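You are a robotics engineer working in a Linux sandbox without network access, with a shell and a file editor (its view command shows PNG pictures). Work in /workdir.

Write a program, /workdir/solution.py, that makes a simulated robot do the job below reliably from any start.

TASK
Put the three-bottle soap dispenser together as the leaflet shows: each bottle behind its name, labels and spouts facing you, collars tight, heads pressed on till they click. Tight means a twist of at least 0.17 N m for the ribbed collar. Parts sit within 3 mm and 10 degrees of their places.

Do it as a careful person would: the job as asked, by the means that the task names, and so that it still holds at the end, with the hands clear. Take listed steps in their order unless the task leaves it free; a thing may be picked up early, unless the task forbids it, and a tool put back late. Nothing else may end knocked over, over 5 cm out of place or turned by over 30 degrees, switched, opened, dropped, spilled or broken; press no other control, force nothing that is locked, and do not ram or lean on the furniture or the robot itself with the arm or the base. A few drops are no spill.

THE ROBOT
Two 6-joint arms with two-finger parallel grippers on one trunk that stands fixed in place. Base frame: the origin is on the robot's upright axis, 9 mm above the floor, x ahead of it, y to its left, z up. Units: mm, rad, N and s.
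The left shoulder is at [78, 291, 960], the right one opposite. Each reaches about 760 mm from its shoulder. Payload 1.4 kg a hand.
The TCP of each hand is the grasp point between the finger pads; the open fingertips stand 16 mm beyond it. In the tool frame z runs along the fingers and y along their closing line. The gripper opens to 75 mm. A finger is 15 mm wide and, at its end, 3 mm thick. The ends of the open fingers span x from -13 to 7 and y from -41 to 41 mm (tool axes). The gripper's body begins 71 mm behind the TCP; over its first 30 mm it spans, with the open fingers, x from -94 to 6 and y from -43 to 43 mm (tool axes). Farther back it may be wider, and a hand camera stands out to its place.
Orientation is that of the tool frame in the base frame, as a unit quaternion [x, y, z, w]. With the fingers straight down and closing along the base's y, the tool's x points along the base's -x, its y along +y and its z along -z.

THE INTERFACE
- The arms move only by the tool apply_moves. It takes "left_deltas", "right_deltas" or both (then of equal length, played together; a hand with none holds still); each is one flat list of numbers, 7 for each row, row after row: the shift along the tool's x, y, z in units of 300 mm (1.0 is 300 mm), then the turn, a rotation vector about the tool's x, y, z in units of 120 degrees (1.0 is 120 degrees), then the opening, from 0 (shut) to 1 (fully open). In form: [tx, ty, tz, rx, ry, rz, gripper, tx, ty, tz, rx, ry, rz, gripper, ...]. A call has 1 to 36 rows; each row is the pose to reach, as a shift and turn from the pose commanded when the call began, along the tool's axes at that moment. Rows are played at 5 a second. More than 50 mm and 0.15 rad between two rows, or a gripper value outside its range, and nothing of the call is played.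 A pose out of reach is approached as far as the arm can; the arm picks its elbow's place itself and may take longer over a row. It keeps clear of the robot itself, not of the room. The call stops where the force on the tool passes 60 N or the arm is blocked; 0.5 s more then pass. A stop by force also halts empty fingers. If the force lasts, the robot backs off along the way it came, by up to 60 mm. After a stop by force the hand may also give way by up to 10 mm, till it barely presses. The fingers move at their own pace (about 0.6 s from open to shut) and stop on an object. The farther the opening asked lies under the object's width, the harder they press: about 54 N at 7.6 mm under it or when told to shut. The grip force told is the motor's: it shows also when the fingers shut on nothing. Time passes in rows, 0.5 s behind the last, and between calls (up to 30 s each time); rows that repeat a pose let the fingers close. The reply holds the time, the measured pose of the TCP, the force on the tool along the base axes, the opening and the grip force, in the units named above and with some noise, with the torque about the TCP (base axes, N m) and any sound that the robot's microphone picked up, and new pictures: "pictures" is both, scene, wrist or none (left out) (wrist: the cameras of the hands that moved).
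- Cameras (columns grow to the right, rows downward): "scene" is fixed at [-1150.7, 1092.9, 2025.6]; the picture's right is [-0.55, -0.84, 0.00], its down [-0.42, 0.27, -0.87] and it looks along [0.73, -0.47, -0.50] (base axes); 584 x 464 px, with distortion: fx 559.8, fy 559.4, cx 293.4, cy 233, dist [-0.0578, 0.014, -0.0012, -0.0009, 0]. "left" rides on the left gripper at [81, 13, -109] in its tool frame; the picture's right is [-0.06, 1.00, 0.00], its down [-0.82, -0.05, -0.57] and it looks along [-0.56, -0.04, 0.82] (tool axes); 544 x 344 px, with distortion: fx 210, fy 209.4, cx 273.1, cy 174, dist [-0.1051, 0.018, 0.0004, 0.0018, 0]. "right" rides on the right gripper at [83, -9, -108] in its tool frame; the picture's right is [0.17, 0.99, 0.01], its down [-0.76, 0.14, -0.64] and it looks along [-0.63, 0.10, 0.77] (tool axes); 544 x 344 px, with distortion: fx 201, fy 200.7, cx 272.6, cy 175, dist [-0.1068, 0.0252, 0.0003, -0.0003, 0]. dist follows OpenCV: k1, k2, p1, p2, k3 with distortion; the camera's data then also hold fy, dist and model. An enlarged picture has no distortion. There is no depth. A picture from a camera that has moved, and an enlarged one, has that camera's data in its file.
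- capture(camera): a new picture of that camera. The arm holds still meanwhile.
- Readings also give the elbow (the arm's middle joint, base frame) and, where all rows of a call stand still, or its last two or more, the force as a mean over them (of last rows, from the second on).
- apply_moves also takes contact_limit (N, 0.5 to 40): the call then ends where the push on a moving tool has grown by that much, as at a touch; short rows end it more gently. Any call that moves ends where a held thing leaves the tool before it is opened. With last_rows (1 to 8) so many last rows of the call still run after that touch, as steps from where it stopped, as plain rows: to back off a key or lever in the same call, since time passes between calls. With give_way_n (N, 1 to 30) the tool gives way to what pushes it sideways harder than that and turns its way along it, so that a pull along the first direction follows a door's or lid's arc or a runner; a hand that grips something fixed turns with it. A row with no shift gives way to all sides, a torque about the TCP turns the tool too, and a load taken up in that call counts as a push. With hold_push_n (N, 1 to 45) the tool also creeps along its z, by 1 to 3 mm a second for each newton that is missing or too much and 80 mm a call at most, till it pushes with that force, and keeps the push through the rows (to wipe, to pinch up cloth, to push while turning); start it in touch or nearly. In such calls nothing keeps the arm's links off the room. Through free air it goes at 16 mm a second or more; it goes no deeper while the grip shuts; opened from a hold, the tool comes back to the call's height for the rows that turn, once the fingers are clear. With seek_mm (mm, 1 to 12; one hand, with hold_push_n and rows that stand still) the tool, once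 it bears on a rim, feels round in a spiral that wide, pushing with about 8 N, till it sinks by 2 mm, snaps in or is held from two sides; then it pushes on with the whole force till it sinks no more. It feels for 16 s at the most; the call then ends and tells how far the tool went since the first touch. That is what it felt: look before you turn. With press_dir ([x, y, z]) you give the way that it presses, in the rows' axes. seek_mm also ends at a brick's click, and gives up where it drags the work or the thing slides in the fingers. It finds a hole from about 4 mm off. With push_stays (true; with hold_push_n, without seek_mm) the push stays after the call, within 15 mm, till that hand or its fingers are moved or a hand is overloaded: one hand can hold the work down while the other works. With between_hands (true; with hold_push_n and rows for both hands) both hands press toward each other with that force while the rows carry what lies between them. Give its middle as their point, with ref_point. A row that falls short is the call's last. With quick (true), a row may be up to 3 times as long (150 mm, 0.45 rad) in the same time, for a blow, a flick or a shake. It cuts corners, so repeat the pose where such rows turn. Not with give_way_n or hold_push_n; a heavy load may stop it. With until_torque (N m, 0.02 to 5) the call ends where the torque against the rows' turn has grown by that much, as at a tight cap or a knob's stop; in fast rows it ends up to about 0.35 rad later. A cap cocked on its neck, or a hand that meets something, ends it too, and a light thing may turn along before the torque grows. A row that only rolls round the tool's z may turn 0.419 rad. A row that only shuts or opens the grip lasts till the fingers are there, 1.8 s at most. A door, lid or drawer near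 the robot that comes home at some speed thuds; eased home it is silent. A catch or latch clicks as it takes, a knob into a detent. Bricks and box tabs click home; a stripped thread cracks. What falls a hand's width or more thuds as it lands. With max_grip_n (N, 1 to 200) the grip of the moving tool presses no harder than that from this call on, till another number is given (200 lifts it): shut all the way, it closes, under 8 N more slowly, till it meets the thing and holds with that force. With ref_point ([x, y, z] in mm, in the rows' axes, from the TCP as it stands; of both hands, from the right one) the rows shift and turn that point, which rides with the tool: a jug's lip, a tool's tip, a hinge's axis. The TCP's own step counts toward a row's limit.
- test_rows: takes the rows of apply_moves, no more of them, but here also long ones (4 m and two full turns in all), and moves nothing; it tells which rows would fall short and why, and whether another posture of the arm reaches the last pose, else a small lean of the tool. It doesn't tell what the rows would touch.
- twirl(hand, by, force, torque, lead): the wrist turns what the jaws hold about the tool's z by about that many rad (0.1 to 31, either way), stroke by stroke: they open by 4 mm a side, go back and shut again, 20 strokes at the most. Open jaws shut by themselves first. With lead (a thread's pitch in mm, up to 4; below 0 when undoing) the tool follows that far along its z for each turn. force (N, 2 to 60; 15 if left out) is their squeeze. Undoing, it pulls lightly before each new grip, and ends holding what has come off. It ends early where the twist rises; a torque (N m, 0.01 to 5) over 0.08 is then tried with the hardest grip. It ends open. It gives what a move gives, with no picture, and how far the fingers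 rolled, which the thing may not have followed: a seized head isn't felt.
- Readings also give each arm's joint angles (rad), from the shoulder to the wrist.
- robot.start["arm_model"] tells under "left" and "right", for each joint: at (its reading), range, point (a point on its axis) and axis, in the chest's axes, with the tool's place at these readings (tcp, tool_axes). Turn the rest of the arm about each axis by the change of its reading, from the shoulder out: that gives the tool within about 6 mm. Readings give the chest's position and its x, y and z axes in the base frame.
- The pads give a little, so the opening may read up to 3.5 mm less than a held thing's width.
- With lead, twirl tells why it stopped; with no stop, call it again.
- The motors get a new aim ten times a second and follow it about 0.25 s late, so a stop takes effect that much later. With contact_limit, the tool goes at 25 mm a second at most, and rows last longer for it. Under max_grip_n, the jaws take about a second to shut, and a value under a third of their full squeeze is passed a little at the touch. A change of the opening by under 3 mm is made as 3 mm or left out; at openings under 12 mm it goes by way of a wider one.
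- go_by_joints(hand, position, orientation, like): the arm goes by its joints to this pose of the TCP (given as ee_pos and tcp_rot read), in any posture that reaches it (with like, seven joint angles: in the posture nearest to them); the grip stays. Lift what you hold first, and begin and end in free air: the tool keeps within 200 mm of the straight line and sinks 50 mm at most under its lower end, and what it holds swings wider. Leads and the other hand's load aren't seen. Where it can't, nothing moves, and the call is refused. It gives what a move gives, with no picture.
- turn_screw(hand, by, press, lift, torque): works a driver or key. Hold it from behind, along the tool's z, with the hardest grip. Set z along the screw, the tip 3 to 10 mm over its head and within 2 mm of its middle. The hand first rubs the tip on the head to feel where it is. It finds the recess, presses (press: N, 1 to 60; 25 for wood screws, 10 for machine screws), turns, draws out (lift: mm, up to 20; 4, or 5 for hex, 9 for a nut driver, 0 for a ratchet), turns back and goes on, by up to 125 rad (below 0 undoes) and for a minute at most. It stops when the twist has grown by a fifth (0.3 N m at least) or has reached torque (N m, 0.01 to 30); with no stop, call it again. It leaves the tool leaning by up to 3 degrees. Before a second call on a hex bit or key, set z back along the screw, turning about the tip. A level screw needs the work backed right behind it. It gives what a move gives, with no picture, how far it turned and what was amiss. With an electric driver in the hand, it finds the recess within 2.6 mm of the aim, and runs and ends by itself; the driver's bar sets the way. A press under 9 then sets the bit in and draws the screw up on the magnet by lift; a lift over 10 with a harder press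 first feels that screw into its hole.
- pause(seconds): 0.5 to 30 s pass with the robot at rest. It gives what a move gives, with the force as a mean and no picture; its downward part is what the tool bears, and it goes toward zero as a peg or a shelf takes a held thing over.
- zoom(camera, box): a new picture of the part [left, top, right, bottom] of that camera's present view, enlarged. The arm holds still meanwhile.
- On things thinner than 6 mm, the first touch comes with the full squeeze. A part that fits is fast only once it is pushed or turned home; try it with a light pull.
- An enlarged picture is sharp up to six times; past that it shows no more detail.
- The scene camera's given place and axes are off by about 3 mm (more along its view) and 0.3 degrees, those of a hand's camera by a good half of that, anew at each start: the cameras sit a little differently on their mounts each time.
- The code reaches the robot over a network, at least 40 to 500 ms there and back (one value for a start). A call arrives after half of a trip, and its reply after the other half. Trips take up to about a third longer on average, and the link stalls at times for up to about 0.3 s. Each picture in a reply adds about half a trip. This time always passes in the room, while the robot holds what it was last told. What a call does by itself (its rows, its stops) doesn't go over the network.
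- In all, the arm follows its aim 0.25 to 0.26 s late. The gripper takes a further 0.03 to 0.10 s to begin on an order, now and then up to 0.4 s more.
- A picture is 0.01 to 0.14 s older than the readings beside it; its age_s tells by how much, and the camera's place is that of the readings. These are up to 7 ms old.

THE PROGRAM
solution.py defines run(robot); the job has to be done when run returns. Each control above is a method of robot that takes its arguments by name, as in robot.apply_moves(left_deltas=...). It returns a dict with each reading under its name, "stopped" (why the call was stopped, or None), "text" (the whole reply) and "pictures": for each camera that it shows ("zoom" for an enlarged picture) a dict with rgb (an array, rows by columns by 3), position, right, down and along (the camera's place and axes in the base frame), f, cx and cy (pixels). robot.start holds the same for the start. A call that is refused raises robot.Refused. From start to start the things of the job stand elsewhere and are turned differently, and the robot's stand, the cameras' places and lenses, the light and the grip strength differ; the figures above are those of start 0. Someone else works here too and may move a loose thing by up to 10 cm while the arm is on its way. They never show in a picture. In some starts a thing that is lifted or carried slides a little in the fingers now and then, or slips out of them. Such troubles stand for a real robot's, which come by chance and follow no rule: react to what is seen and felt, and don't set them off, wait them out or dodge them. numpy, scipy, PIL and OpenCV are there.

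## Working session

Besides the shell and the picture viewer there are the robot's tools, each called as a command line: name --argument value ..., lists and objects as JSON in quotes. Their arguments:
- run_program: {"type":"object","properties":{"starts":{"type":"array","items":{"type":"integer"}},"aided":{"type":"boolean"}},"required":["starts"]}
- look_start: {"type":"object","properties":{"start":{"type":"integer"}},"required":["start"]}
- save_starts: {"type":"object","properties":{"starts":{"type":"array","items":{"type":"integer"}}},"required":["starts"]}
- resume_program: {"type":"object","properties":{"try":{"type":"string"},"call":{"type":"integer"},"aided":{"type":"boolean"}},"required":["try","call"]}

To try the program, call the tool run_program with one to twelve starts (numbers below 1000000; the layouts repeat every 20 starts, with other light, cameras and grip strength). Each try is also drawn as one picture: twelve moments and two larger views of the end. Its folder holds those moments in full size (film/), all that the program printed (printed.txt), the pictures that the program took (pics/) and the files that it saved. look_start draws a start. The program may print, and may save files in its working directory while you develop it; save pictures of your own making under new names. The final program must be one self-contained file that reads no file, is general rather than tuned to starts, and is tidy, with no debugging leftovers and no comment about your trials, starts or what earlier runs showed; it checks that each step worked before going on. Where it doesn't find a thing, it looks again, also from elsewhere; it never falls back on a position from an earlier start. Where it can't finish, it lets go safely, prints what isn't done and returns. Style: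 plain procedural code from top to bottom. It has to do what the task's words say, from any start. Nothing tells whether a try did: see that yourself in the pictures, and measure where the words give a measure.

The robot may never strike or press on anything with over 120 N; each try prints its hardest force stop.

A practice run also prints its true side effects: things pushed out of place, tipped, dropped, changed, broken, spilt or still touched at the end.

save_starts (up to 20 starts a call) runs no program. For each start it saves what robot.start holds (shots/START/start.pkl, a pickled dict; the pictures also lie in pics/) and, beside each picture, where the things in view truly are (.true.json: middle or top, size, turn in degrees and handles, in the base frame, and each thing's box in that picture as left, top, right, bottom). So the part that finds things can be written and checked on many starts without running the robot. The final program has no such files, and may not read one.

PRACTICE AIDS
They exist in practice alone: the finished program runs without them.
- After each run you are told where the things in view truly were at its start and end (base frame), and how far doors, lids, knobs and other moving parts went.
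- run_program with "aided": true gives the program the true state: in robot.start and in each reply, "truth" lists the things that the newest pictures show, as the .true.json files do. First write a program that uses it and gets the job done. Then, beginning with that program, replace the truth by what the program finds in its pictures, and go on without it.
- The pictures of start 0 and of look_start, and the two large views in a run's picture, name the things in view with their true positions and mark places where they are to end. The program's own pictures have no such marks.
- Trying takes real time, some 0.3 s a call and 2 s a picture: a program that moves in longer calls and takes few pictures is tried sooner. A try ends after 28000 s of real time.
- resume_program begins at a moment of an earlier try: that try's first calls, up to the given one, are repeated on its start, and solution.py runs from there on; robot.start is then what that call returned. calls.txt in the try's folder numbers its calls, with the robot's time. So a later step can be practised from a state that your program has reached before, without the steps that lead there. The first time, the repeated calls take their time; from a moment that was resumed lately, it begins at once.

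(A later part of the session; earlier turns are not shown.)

View /workdir/tmp/a.png

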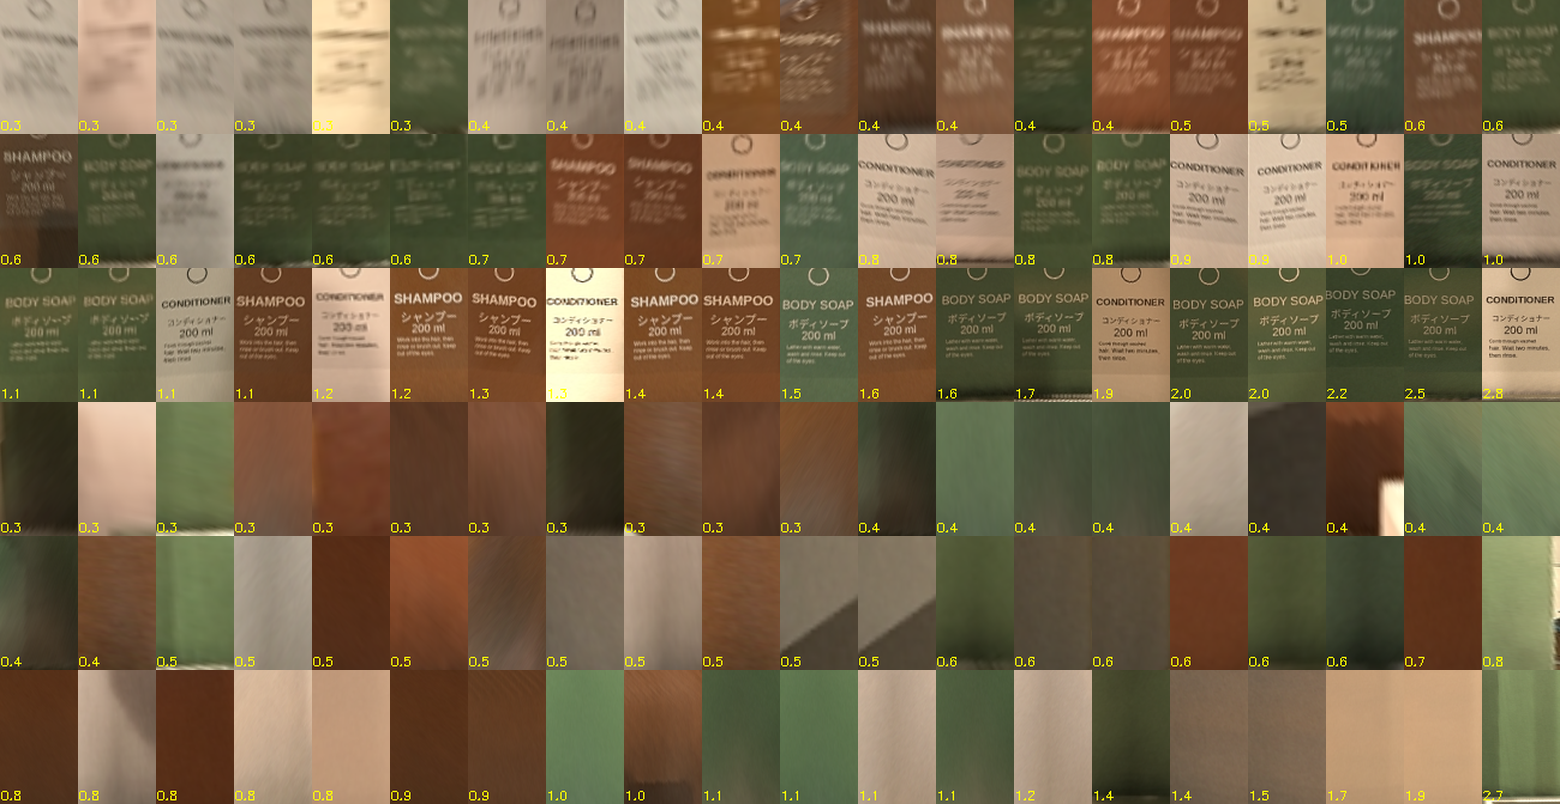

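```bash
cd /workdir && wc -l dev/*.py && cat dev/kin.py dev/cam.py dev/edges.py
```

```text
   18 dev/all.py
   88 dev/ba2.py
    5 dev/build.py
   18 dev/cam.py
   15 dev/collect.py
   83 dev/e0.py
  104 dev/e1.py
   36 dev/e2.py
   45 dev/e3.py
  207 dev/edges.py
   30 dev/exp0.py
   13 dev/exp1.py
   35 dev/geo.py
   46 dev/harness.py
  105 dev/kin.py
   21 dev/kit.py
   15 dev/mont.py
  113 dev/move.py
  102 dev/off.py
    6 dev/off2.py
  133 dev/plan.py
   45 dev/replay.py
  136 dev/see.py
  230 dev/track.py
    8 dev/truth.py
 1657 total
import numpy as np
import cv2
from scipy.spatial.transform import Rotation

SIDE = {"left": -1.0, "right": 1.0}
UPPER, FORE, BEND, LINK = 264.0, 252.25, 0.24, 74.0
WRIST = np.array([-44.0, 0.0, -166.3])
LOW = np.array([-2.55, -1.535, 0.24, -1.535, -1.535, -2.059])
HIGH = np.array([2.55, 2.059, 3.054, 1.535, 1.535, 2.059])


def rot(axis, angle):
    c, s = np.cos(angle), np.sin(angle)
    i, j = (axis + 1) % 3, (axis + 2) % 3
    R = np.eye(3)
    R[i, i], R[i, j], R[j, i], R[j, j] = c, -s, s, c
    return R


def expm(v):
    return cv2.Rodrigues(np.asarray(v, float))[0]


def logm(R):
    return Rotation.from_matrix(R).as_rotvec()


def pose(R=None, p=(0, 0, 0)):
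    T = np.eye(4)
    if R is not None:
        T[:3, :3] = R
    T[:3, 3] = p
    return T


def inv(T):
    return np.linalg.inv(T)


def apply(T, p):
    return np.asarray(p, float) @ T[:3, :3].T + T[:3, 3]


def raised(T, height):
    return pose(p=(0, 0, height)) @ T


def between(A, B):
    """The shift and the turn, along the outer axes, that take pose A to pose B."""
    return np.r_[B[:3, 3] - A[:3, 3], logm(B[:3, :3] @ A[:3, :3].T)]


def chain(hand, q):
    """The tool's pose, and a point on each joint's axis and that axis."""
    base = np.array([60.0, -300.0 * SIDE[hand], 960.0])
    R = rot(2, q[0])
    out, side, up = R.T
    shoulder = base + 20.0 * out
    a, b, c = q[1], q[1] + q[2] - BEND, q[1] + q[2] + q[3]
    elbow = shoulder + UPPER * (np.sin(a) * out + np.cos(a) * up)
    pitch = elbow + FORE * (np.sin(b) * out + np.cos(b) * up)
    R4 = R @ rot(1, c)
    wrist = pitch + LINK * R4[:, 2]
    R6 = R4 @ rot(0, q[4]) @ rot(2, q[5])
    points = np.array([base, shoulder, elbow, pitch, wrist, wrist])
    axes = np.array([up, side, side, side, R4[:, 0], R6[:, 2]])
    return pose(R6, wrist - R6 @ WRIST), points, axes


def fk(hand, q):
    return chain(hand, q)[0]


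def ik(hand, T):
    """Joint angles for tool poses. Where the arm is too short, its elbow comes out straight."""
    x, y, z = np.moveaxis(T[..., :3, :3] @ WRIST + T[..., :3, 3] - [60.0, -300.0 * SIDE[hand], 960.0], -1, 0)
    q0 = np.arctan2(y, x)
    ahead, left, up = np.moveaxis(T[..., :3, :3], (-2, -1), (0, 1))
    out, side = np.cos(q0) * ahead + np.sin(q0) * left, np.cos(q0) * left - np.sin(q0) * ahead
    pitch = np.arctan2(out[2], up[2]) % (2 * np.pi)
    r, z = np.hypot(x, y) - 20.0 - LINK * np.sin(pitch), z - LINK * np.cos(pitch)
    elbow = np.arccos(np.clip((r * r + z * z - UPPER ** 2 - FORE ** 2) / (2 * UPPER * FORE), -1, 1))
    q1 = np.arctan2(r, z) - np.arctan2(FORE * np.sin(elbow), UPPER + FORE * np.cos(elbow))
    return np.stack([q0, q1, elbow + BEND, pitch - q1 - elbow - BEND, -np.arcsin(np.clip(side[2], -1, 1)), np.arctan2(side[0], side[1])], -1)


def facing(heading, lean):
    """Tool axes with a level closing line: fingers down, leaning toward the heading."""
    return rot(2, heading) @ rot(1, np.pi - lean)


def read_joints(reply, hand):
    q, s = reply[hand + "_joint angles"], SIDE[hand]
    return np.array([s * q[0], q[1], q[3], q[4], s * (q[5] - np.pi / 2), s * q[6]])


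def read_pose(reply, hand):
    return pose(Rotation.from_quat(reply[hand + "_tcp_rot"]).as_matrix(), reply[hand + "_ee_pos"])


def jacobian(hand, q, point=None):
    """Shift of a point that rides with the tool (mm) and the tool's turn, for each joint."""
    T, points, axes = chain(hand, q)
    point = T[:3, 3] if point is None else point
    return np.vstack([np.cross(axes, point - points).T, axes.T])


def camera_pose(picture):
    R = np.array([picture["right"], picture["down"], picture["along"]], float).T
    u, _, vt = np.linalg.svd(R)
    return pose(u @ vt, picture["position"])


def to_pixels(picture, points):
    """Pixels of points that are given in the camera's axes."""
    z = np.maximum(points[..., 2], 1.0)
    x, y = points[..., 0] / z, points[..., 1] / z
    if picture.get("dist") is not None:
        k1, k2, p1, p2, k3 = picture["dist"]
        r2 = np.minimum(x * x + y * y, 6.0)
        k = 1 + r2 * (k1 + r2 * (k2 + r2 * k3))
        x, y = x * k + 2 * p1 * x * y + p2 * (r2 + 2 * x * x), y * k + p1 * (r2 + 2 * y * y) + 2 * p2 * x * y
    return np.stack([picture["f"] * x + picture["cx"], picture.get("fy", picture["f"]) * y + picture["cy"]], -1)


def box(x0, x1, y0, y1, z0, z1, rounding=0.0, edges="all"):
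    return {"kind": "box", "low": np.array([x0, y0, z0], float), "high": np.array([x1, y1, z1], float), "rounding": rounding, "edges": edges}


def rod(radius, z0, z1, x=0.0, rounding=0.0, edges="all"):
    return {"kind": "rod", "low": np.array([x - radius, -radius, z0], float), "high": np.array([x + radius, radius, z1], float), "rounding": rounding, "edges": edges}


def hole(radius, z, x=0.0):
    return dict(rod(radius, z, z, x), kind="hole")


def stroke(start, end, outward):
    return {"kind": "stroke", "low": np.array(start, float), "high": np.array(end, float), "outward": outward, "rounding": 0.0, "edges": "outline"}


def unit(v):
    return v / np.maximum(np.linalg.norm(v, axis=-1, keepdims=True), 1e-9)


def spread(low, high, step):
    n = int(np.clip(round((high - low) / step + 0.013), 1, 90))
    return low + (high - low) * (np.arange(n) + 0.5) / n


def shape_edges(shape, eye, step):
    """Points on the edges that a shape turns to the eye, their outward normals, and which are on its outline."""
    r = shape["rounding"] * np.ones(3)
    low, high = shape["low"] + r, shape["high"] - r
    middle, axes = (low + high) / 2, np.eye(3)
    runs = []
    if shape["kind"] == "stroke":
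        points = low + spread(0, np.linalg.norm(high - low), step)[:, None] * unit(high - low)
        return points, 0 * points + shape["outward"], 0 * points + unit(high - low), np.ones(len(points), bool)
    if shape["kind"] == "box":
        for a in range(3):
            b, c = (a + 1) % 3, (a + 2) % 3
            if high[a] - low[a] < 3:
                continue
            along = spread(low[a], high[a], step)
            for sb in (-1, 1):
                for sc in (-1, 1):
                    p = np.tile(middle + (sb * axes[b] + sc * axes[c]) * (high - middle), (len(along), 1))
                    p[:, a] = along
                    runs.append((p, sb * axes[b], sc * axes[c]))
    else:
        radius = high[1]
        angle = spread(0, 2 * np.pi, min(step / radius, 0.5))
        radial = np.stack([np.cos(angle), np.sin(angle), 0 * angle], 1)
        runs.append(([middle[0], 0, high[2]] + radius * radial, axes[2], radial))
        if shape["kind"] == "rod":
            runs.append(([middle[0], 0, low[2]] + radius * radial, -axes[2], radial))
            flat = (eye - middle) * [1, 1, 0]
            swing = np.arccos(min(1.0, radius / max(np.linalg.norm(flat), 1e-6)))
            z = spread(low[2], high[2], step)
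            for sign in (-1, 1):
                normal = rot(2, sign * swing) @ unit(flat)
                p = [middle[0], 0, 0] + radius * normal + z[:, None] * axes[2]
                runs.append((p, rot(2, 0.7) @ normal, rot(2, -0.7) @ normal))
    points, first, second = (np.concatenate([np.broadcast_to(run[k], run[0].shape) for run in runs]) for k in range(3))
    sight = unit(eye - points)
    one, two = (first * sight).sum(1), (second * sight).sum(1)
    outline = (one > 0) != (two > 0)
    keep = outline | ((one > 0) & (shape["edges"] == "all") & (r[0] < 0.6))
    if shape["kind"] == "hole":
        keep, outline = one > 0, np.zeros(len(one), bool)
    normals = unit(np.cross(np.cross(first, second), sight))
    normals *= np.where((normals * (first + second)).sum(1) < 0, -1, 1)[:, None]
    tangents = unit(np.cross(first, second))
    return (points + r * unit(r * normals))[keep], normals[keep], tangents[keep], outline[keep]


def blocked(shape, eye, points):
    """Which points the shape hides from the eye."""
    shrink = 0.25 + 0.6 * np.asarray(shape["rounding"])
    low, high = shape["low"] + shrink, shape["high"] - shrink
    if shape["kind"] in ("hole", "stroke") or (high <= low).any():
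        return np.zeros(len(points), bool)
    ray = points - eye
    ray = np.where(np.abs(ray) < 1e-6, 1e-6, ray)
    a, b = (low - eye) / ray, (high - eye) / ray
    enter, leave = np.minimum(a, b).max(1), np.maximum(a, b).min(1)
    if shape["kind"] == "rod":
        offset = eye[:2] - (low + high)[:2] / 2
        square = (ray[:, :2] ** 2).sum(1)
        nearest = -(ray[:, :2] @ offset) / square
        half = np.sqrt(np.maximum(nearest ** 2 - (offset @ offset - high[1] ** 2) / square, 0))
        enter, leave = np.maximum(enter, nearest - half), np.minimum(leave, nearest + half)
    return (enter < leave) & (enter < 1) & (leave > 0)


def hidden(things, eye, points):
    out = np.zeros(len(points), bool)
    for shapes, T in things:
        back = inv(T)
        e, p = apply(back, eye), apply(back, points)
        for shape in shapes:
            out |= blocked(shape, e, p)
    return out


def sample(image, pixels):
    pixels = np.asarray(pixels, np.float32)
    flat = pixels.reshape(-1, 2)
    pad = -len(flat) % 1000 if len(flat) else 1000
    grid = np.vstack([flat, np.zeros((pad, 2), np.float32)]).reshape(-1, 1000, 2)
    out = cv2.remap(image, grid, None, cv2.INTER_LINEAR, borderMode=cv2.BORDER_REPLICATE)
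    return out.reshape((-1,) + image.shape[2:])[:len(flat)].reshape(pixels.shape[:-1] + image.shape[2:])


def project(view, points):
    return to_pixels(view, apply(inv(view["T"]), points))


def in_sight(view, points, others=()):
    local = apply(inv(view["T"]), points)
    pixels = to_pixels(view, local)
    height, width = view["rgb"].shape[:2]
    ok = (local[:, 2] > 20) & (np.hypot(local[:, 0], local[:, 1]) < 2.2 * local[:, 2])
    ok &= (pixels > 4).all(1) & (pixels < [width - 5, height - 5]).all(1)
    ok &= sample(view["mask"], pixels) == 0
    ok[ok] = ~hidden(others, view["T"][:3, 3], points[ok])
    return ok


def model_edges(view, shapes, T, others, step):
    """The visible edges of a thing, in its own axes."""
    eye = apply(inv(T), view["T"][:3, 3])
    parts = [shape_edges(shape, eye, step) for shape in shapes if shape["edges"]]
    edges = [np.concatenate(column) for column in zip(*parts)]
    ok = in_sight(view, apply(T, edges[0]), [(shapes, T)] + list(others))
    return [column[ok] for column in edges]


def edge_pixels(view, M, edges):
    """Where edges lie in the picture, and their outward normals there; M takes them to the camera's axes."""
    points, normals, tangents, _ = edges
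    pixels = to_pixels(view, apply(M, points))
    along = unit(to_pixels(view, apply(M, points + 0.1 * tangents)) - pixels)
    across = along[:, ::-1] * [1, -1]
    outward = to_pixels(view, apply(M, points + 0.1 * normals)) - pixels
    return pixels, across * np.where((across * outward).sum(1) < 0, -1, 1)[:, None]


def find_steps(image, pixels, across, reach, signed=False):
    """The strongest steps of colour across each edge point: their offsets in pixels and their strengths."""
    offsets = np.arange(-reach - 2, reach + 2.1, 0.5)
    along = across[:, ::-1] * [1, -1]
    grid = pixels[:, None, None] + offsets[None, :, None, None] * across[:, None, None] + np.array([-2, -0.7, 0.7, 2])[:, None] * along[:, None, None]
    values = sample(image, grid).reshape(grid.shape[:3] + (-1 if len(pixels) else 1,))
    profile = values.mean(2)
    slope = (profile[:, 4:] + profile[:, 3:-1] - profile[:, 1:-3] - profile[:, :-4]) / 3
    skew = np.linalg.norm(values[:, 2:-2, 3] - values[:, 2:-2, 0], axis=-1) / 4
    size = np.maximum(-slope[..., 0], 0) if signed else np.linalg.norm(slope, axis=-1)
    a, b, c = size[:, :-2], size[:, 1:-1], size[:, 2:]
    strength = np.where((b > a) & (b >= c), np.maximum(b - 1.5 * skew[:, 1:-1], 0), 0)
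    place = offsets[3:-3] + 0.25 * np.clip((a - c) / np.minimum(a - 2 * b + c, -1e-6), -1, 1)
    best = np.argsort(-strength, axis=1)[:, :4]
    return np.take_along_axis(place, best, 1), np.take_along_axis(strength, best, 1)


def fit(jobs, sigma, reaches, x=None):
    """Finds the parameters, with prior widths sigma, that lay the models' edges on the pictures' edges.

    A job names a view, shapes, what hides them, and poses(x): the poses of the camera and of the shapes.
    Gives the parameters, their information matrix and, for each job, the edge points found and looked for.
    """
    sigma = np.asarray(sigma, float)
    x = np.zeros(len(sigma)) if x is None else np.array(x, float)
    prior = np.diag(sigma ** -2)
    for reach in reaches:
        columns = []
        for number, job in enumerate(jobs):
            camera, T = job["poses"](x)
            view, M = dict(job["view"], T=camera), inv(camera) @ T
            edges = model_edges(view, job["shapes"], T, job.get("others", ()), job.get("step") or 4 * np.linalg.norm(M[:3, 3]) / view["f"])
            if "cue" in job:
                edges = [column[edges[3]] for column in edges]
            pixels, across = edge_pixels(view, M, edges)
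            slopes = []
            for nudge in np.diag(sigma * 1e-3):
                camera, T = job["poses"](x + nudge)
                slopes.append(((to_pixels(view, apply(inv(camera) @ T, edges[0])) - pixels) * across).sum(1) / nudge.sum())
            blur = np.hypot(0.45, job.get("slack", 0.08) * view["f"] / np.linalg.norm(apply(M, edges[0]), axis=1))
            steps = find_steps(job.get("cue", view["tone"]), pixels, across, reach, "cue" in job)
            columns.append((np.array(slopes).T, blur, np.full(len(blur), number)) + steps)
        J, blur, owner, place, strength = (np.concatenate(column) for column in zip(*columns))
        trust = strength ** 2 / (strength ** 2 + 9.0) * (0.6 + 0.4 * strength / np.maximum(strength[:, :1], 1e-6))
        change, index = np.zeros(len(x)), np.arange(len(J))
        for width in (0.7, 0.5, 0.35, 0.25, 0.18, 0.18):
            scale = np.hypot(blur, width * reach)
            misses = place - (J @ change)[:, None]
            weights = trust / (1 + (misses / scale[:, None]) ** 2 / 2) ** 2
            choice = weights.argmax(1)
            weight = weights[index, choice] / (3 * scale) ** 2
            information = J.T @ (J * weight[:, None])
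            change = np.linalg.solve(information + prior, J.T @ (weight * place[index, choice]) - prior @ x)
        x = x + change
    good = (np.abs(misses[index, choice]) < 2.2 * blur) & (strength[index, choice] > 1.5)
    return x, information, np.array([(good[owner == k].sum(), (owner == k).sum()) for k in range(len(jobs))])


def shifted(T, x):
    """A pose shifted by x[:3] and turned about its own origin by x[3:], both along the outer axes."""
    return pose(expm(x[3:6]) @ T[:3, :3], T[:3, 3] + x[:3])
```

```bash
cd /workdir && cat dev/kit.py dev/track.py
```

```text
# The kit in its own units, which are millimetres but for a common scale that is measured at each start.
# The origin lies on the mat under the holder's middle: x to the right, y to the back, z up.
PITCH, POST_X = 68.0, 114.0
SEATS = (-PITCH, 0.0, PITCH)
NECK_Z = 136.2
MAT = [box(-440, 440, -164.6, 164.6, -8, 0, edges="outline")]
HOLDER = ([box(-124.2, 124.2, -42, 42, 0, 14.1), box(-97.2, 97.2, -29.3, -25.95, 14.1, 47.7), box(-97.2, 97.2, 25.95, 29.3, 14.1, 47.7)]
          + [box(a, b, -25.95, 25.95, 14.1, 47.7) for a, b in ((-97.2, -93.95), (-42.05, -25.95), (25.95, 42.05), (93.95, 97.2))]
          + [rod(3.9, 14.1, 129.7, x) for x in (-POST_X, POST_X)]
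          + [box(x - 29, x + 29, -29.95, -29.85, 23, 39, edges="outline") for x in SEATS])
RACK = [box(225.4, 375, 90.1, 129.9, 104.2, 110.1), box(225.4, 232.7, 90.1, 129.9, 0, 104.2), box(367.7, 375, 90.1, 129.9, 0, 104.2)]
SHAPES = {
    "bottle": [box(-25, 25, -25, 25, -0.35, 100.5, (5.8, 5.8, 2.1)), rod(11.5, 100, 122), hole(7.2, 122)],
    "plate": [box(-125, 125, -20, 20, 0, 6)] + [hole(12.85, 6, x) for x in SEATS] + [hole(4.45, 6, x) for x in (-POST_X, POST_X)],
    "stem": [rod(2.5, 0, 66, edges="outline"), rod(6.55, 74, 105, edges="outline"), rod(10.9, 105, 107.1),
             rod(6.75, 107.1, 127.2, rounding=0.8), rod(3.95, 127.2, 138, rounding=0.8)],
    "collar": [rod(16.6, 0, 16, rounding=0.8), hole(7.3, 16)],
    "head": [rod(13, 15, 21, rounding=1.6), rod(10.9, 0, 15), box(-4, 4, -34, -8, 14.2, 19.9, 1.6)],
}


# What is known so far: the robot, each arm's readings, the calibration and the loose things.
STATE = {}
ARMS = {}
THINGS = []

# The calibration is one Kalman filter: the kit's place, turn and scale, then for each arm
# six joint offsets, three sags under weight and six joint plays that change as the arm moves.
BLOCK = {"left": 5, "right": 20}
OFFSET_SIGMA = [0.015, 0.018, 0.018, 0.05, 0.03, 0.035]
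SAG, SAG_SIGMA = [0.0012, 0.0012, 0.005], [0.0005, 0.001, 0.004]
PLAY_SIGMA = np.array([0.003, 0.002, 0.002, 0.005, 0.005, 0.006])
EYE = np.eye(4)


def reset(robot):
    STATE.clear()
    THINGS.clear()
    STATE["robot"] = robot
    STATE["theta"] = np.r_[0, 0, 0, 0, 1.0, ([0] * 6 + SAG + [0] * 6) * 2]
    STATE["spread"] = np.diag(np.r_[3, 3, 3, 0.003, 0.003, (OFFSET_SIGMA + SAG_SIGMA + list(PLAY_SIGMA)) * 2] ** 2)
    ARMS.update(left={}, right={})
    take_readings(robot.start)
    for arm in ARMS.values():
        arm.update(aim=arm["q"], doubt=1.0, opening=1.0)


def to_kit(T, theta=None):
    theta = STATE["theta"] if theta is None else theta
    R = rot(2, -theta[3])
    return pose(R @ T[:3, :3], R @ (T[:3, 3] - theta[:3]) / theta[4])


def to_base(T):
    theta, T = STATE["theta"], T.copy()
    T[..., :3, 3] *= theta[4]
    return pose(rot(2, theta[3]), theta[:3]) @ T


def scale():
    return STATE["theta"][4]


def joint_error(hand, q, theta=None):
    """How far the joints truly stand from their readings."""
    part = (STATE["theta"] if theta is None else theta)[BLOCK[hand]:]
    pitch = q[..., 1:4].sum(-1)
    wrist = (0.97 + 0.52 * np.cos(q[..., 4])) * np.sin(pitch)
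    elbow = wrist + 5.1 * np.sin(q[..., 1] + q[..., 2] - BEND)
    weight = np.stack([0 * pitch, elbow + 8.5 * np.sin(q[..., 1]), elbow, wrist, 0.52 * np.sin(q[..., 4]) * np.cos(pitch), 0 * pitch], -1)
    return part[:6] + part[[6, 6, 7, 8, 8, 8]] * weight + part[9:15]


def true_pose(hand, q=None, theta=None):
    q = ARMS[hand]["q"] if q is None else q
    return fk(hand, q + joint_error(hand, q, theta))


def hand_pose(hand, q=None, theta=None, mount=EYE):
    """Where the tool, or a thing mounted on it, truly is in the kit's frame."""
    return to_kit(true_pose(hand, q, theta) @ mount, theta)


def joints_for(hand, T):
    """The joint readings at which the tool truly stands at a pose of the kit's frame."""
    q = ik(hand, to_base(T))
    return q - joint_error(hand, q - joint_error(hand, q))


def take_readings(reply):
    for hand, arm in ARMS.items():
        q, T = read_joints(reply, hand), read_pose(reply, hand)
        model, weight = fk(hand, q), np.array([6.0] * 3 + [1000.0] * 3)
        A = jacobian(hand, q) * weight[:, None]
        miss = between(model, T) * weight
        q = q + np.linalg.solve(A.T @ A + np.eye(6) / 0.0007 ** 2, A.T @ miss)
        moved = np.abs(q - arm.get("q", q))
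        keep = np.ones(len(STATE["theta"]))
        play = BLOCK[hand] + 9 + np.arange(6)
        keep[play] = np.exp(-moved.sum() / 0.8 - np.minimum(moved / 0.05, 0.15))
        STATE["theta"] *= np.where(moved.sum() > 0.1, keep, 1)
        STATE["spread"] *= np.outer(keep, keep)
        STATE["spread"][play, play] += (1 - keep[play] ** 2) * PLAY_SIGMA ** 2
        arm.update(q=q, read=T, width=reply[hand + "_gripper_width"], force=np.array(reply[hand + "_ft_force"]))


def hand_hulls(width):
    """Corners of convex pieces of the gripper, in the tool's frame."""
    tip = [(5, 0, 15.5), (-6.5, 0, 15.5), (5.5, 2.8, 15.3), (-6.5, 2.8, 15.3)]
    knee = [(5.5, 0, -11), (-26.5, 0, -11), (5.5, 7.3, -11), (-26.5, 7.3, -11)]
    root = [(5.5, 0, -72), (-88, 0, -66), (5.5, 32, -69), (-88, 25, -72)]
    reach = max(50.0, width / 2 + 30)
    hulls = [np.array([(x, y, z) for x in (-94, 7) for y in (-reach, reach) for z in (-69, -125)], float)]
    for side in (-1, 1):
        hulls += [(np.array(piece, float) + [0, width / 2, 0]) * [1, side, 1] for piece in (tip + knee, knee + root)]
    return hulls


def make_view(picture, camera=None, T=None):
    """A picture made ready for measuring: its tones, the grippers' mask and the camera's pose T in the kit's frame."""
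    view = dict(picture, camera=camera, T=T, mask=np.zeros(picture["rgb"].shape[:2], np.uint8))
    view["tone"] = cv2.GaussianBlur(16 * np.sqrt(picture["rgb"].astype(np.float32) + 10), (0, 0), 0.6)
    if camera in ARMS:
        for hand, arm in ARMS.items():
            tool = EYE if hand == camera else inv(true_pose(camera)) @ true_pose(hand)
            for corners in hand_hulls(arm["width"]):
                points = apply(inv(ARMS[camera]["mount"]) @ tool, ((corners[:, None] + corners) / 2).reshape(-1, 3))
                if hand == camera or points[:, 2].min() > 20:
                    cv2.fillConvexPoly(view["mask"], cv2.convexHull(to_pixels(view, points).round().astype(np.int32)), 1)
        margin = 2 * int(2.5 + view["f"] / 250) + 1
        view["mask"] = cv2.dilate(view["mask"], np.ones((margin, margin), np.uint8))
    return view


def calibrate_mount(hand, pictures):
    """Finds the camera's true place on the hand from the outlines of the fingers."""
    arm = ARMS[hand]
    given = inv(fk(hand, arm["q"])) @ camera_pose(pictures[0])
    lines = [((4, 0, 15.25), (-4, 0, 15.3), (0, -1, 0)), ((-8.35, 0, 13), (-27.85, 0, -13), (0, -1, 0)), ((5.5, 2.9, 14), (5.5, 7.15, -10), (0, 1, 0)),
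             ((5.5, 9.3, -16), (5.5, 21.4, -45), (0, 1, 0)), ((5.5, 0.5, 15.05), (5.5, 2.2, 15.05), (1, 0, 1))]
    gap = np.array([0, arm["width"] / 2, 0])
    shapes = [stroke((a + gap) * flip, (b + gap) * flip, out * flip) for a, b, out in lines for flip in np.array([(1, -1, 1), (1, 1, 1)])]
    views = [make_view(picture) for picture in pictures]
    jobs = [{"view": view, "shapes": shapes, "poses": lambda x: (shifted(given, x), EYE), "cue": -view["tone"].mean(2)} for view in views]
    x, _, found = fit(jobs, [2] * 3 + [0.003] * 3, [12, 6, 3, 2])
    arm["mount"] = shifted(given, x) if share(found) > 0.4 else given


def share(found):
    return found[:, 0].sum() / max(found[:, 1].sum(), 1)


def standing(skip=None):
    """Shapes and poses of all that stands on the table."""
    loose = [(SHAPES[thing["kind"]], thing["T"]) for thing in THINGS if thing is not skip and not thing.get("hand")]
    return [(MAT, EYE), (HOLDER, EYE), (RACK, EYE)] + loose


def in_hands(skip=None):
    return [(SHAPES[thing["kind"]], hand_pose(thing["hand"]) @ thing["grip"]) for thing in THINGS if thing is not skip and thing.get("hand")]


def mat_cue(view):
    return cv2.GaussianBlur(0.5 * view["tone"][..., 2] - view["tone"][..., 0], (0, 0), 0.8)


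def landmark_jobs(views, camera):
    """Jobs for fit that hold the mat and what stands on it against the views; camera(x) is the pose tried."""
    jobs, others = [], standing() + in_hands()
    for view in views:
        for number, (shapes, T) in enumerate(standing()):
            job = {"view": view, "shapes": shapes, "others": others, "slack": 0.25 if number < 3 else 1.5, "poses": lambda x, T=T: (camera(x), T)}
            if shapes is MAT:
                jobs.append(dict(job, cue=mat_cue(view), step=5))
            elif number < 3 or in_sight(view, apply(T, [shape["high"] for shape in shapes])).any():
                jobs.append(job)
    return jobs


def camera_doubt(hand):
    """Where the hand's camera should be, a root of that pose's covariance, and the filter's gain for it."""
    theta, P, mount = STATE["theta"], STATE["spread"], ARMS[hand]["mount"]
    expected = hand_pose(hand, mount=mount)
    J = np.zeros((6, len(theta)))
    for k in [*range(5), *range(BLOCK[hand], BLOCK[hand] + 15)]:
        J[:, k] = between(expected, hand_pose(hand, theta=theta + 1e-5 * np.eye(len(theta))[k], mount=mount)) / 1e-5
    root = np.linalg.cholesky(J @ P @ J.T + np.diag([0.15] * 3 + [0.0005] * 3) ** 2)
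    return expected, root, P @ J.T @ inv(root).T


def locate_hand(hand, views):
    """Measures where the hand's camera stands against the kit and takes that into the calibration."""
    expected, L, gain = camera_doubt(hand)
    jobs = landmark_jobs(views, lambda x: shifted(expected, L @ x))
    fixed = [job for job in jobs if job["slack"] < 1 and job["view"] is views[0]]
    unsure = np.linalg.norm(L[3:]) > 0.025
    x, _, found = fit(fixed, np.ones(6), [8, 4, 2])
    if unsure or share(found) < 0.6:
        wide = np.ones(6) * (1 if unsure else 3)
        for begin in np.random.default_rng(0).normal(size=(14, 6)) * wide * np.linspace(0, 1.3, 14)[:, None]:
            begin = fit(fixed[:1], wide, [30, 15, 8], begin)[0] if unsure else begin
            other, _, count = fit(fixed, wide, [10, 6, 4, 2], begin)
            if share(count) - 0.003 * (other / wide) @ (other / wide) > share(found) - 0.003 * (x / wide) @ (x / wide):
                x, found = other, count
    if share(found) < 0.5 or found[:, 0].sum() < (200 if unsure else 25):
        return False
    x, information, _ = fit(jobs, np.ones(6), [4, 2], x)
    STATE["theta"] += gain @ x
    STATE["spread"] -= gain @ (np.eye(6) - inv(np.eye(6) + information)) @ gain.T
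    for view in views:
        view["T"] = shifted(expected, L @ x)
    return True


def find_kit(view, camera, sigma):
    """Looks for the mat in a view whose camera has about this pose in the base frame, and begins the calibration."""
    cell, height = 6.0, 746.0
    xs, ys = np.arange(-300, 1300, cell), np.arange(-1200, 1200, cell)
    grid = np.stack([*np.meshgrid(xs, ys), np.full((len(ys), len(xs)), height)], -1)
    placed = dict(view, T=camera)
    flat = cv2.GaussianBlur(sample(mat_cue(view), project(placed, grid)), (0, 0), 1.3)
    seen = cv2.erode(in_sight(placed, grid.reshape(-1, 3)).reshape(flat.shape).astype(np.uint8), np.ones((5, 5), np.uint8))
    dy, dx = np.gradient(flat)
    dx, dy = (d * seen / (np.hypot(dx, dy) + 2.0) for d in (dx, dy))
    peaks = []
    for yaw in np.radians(np.arange(-170, -10, 2.0)):
        kernels = np.zeros((2, 171, 171), np.float32)
        corners = np.array([(-1, -1), (1, -1), (1, 1), (-1, 1), (-1, -1)]) * MAT[0]["high"][:2] @ rot(2, yaw)[:2, :2].T * 0.97 / cell
        for a, b in zip(corners, corners[1:]):
            for kernel, inward in zip(kernels, unit(b - a)[::-1] * [-1, 1]):
                cv2.line(kernel, (a + 85).round().astype(int), (b + 85).round().astype(int), float(inward))
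        score = sum(cv2.filter2D(d, -1, kernel, borderType=cv2.BORDER_CONSTANT) for d, kernel in zip((dx, dy), kernels))
        _, top, _, (column, row) = cv2.minMaxLoc(score)
        peaks.append((top / np.hypot(*kernels).sum(), xs[column], ys[row], yaw))
    tries = []
    for _, x, y, yaw in sorted(peaks, reverse=True)[:8]:
        def placing(p, begin=np.array([x, y, height, yaw, 0.97])):
            return to_kit(shifted(camera, p[5:]), begin + p[:5])
        widths = np.array([30, 30, 12, 0.05, 0.03] + [sigma[0]] * 3 + [sigma[1]] * 3)
        jobs = landmark_jobs([view], placing)
        p, information, found = fit(jobs, widths, [4, 2], fit(jobs[:1], widths, [16, 8, 4])[0])
        tries.append((share(found[:1]) + share(found[1:]), [x, y, height, yaw, 0.97] + p[:5], inv(information + np.diag(widths ** -2)), placing(p)))
    quality, kit, covariance, T = max(tries, key=lambda entry: entry[0])
    if quality < 0.9:
        return False
    STATE["theta"][:5] = kit
    STATE["spread"][:5, :5] += covariance[:5, :5]
    view["T"] = T
    return True
```

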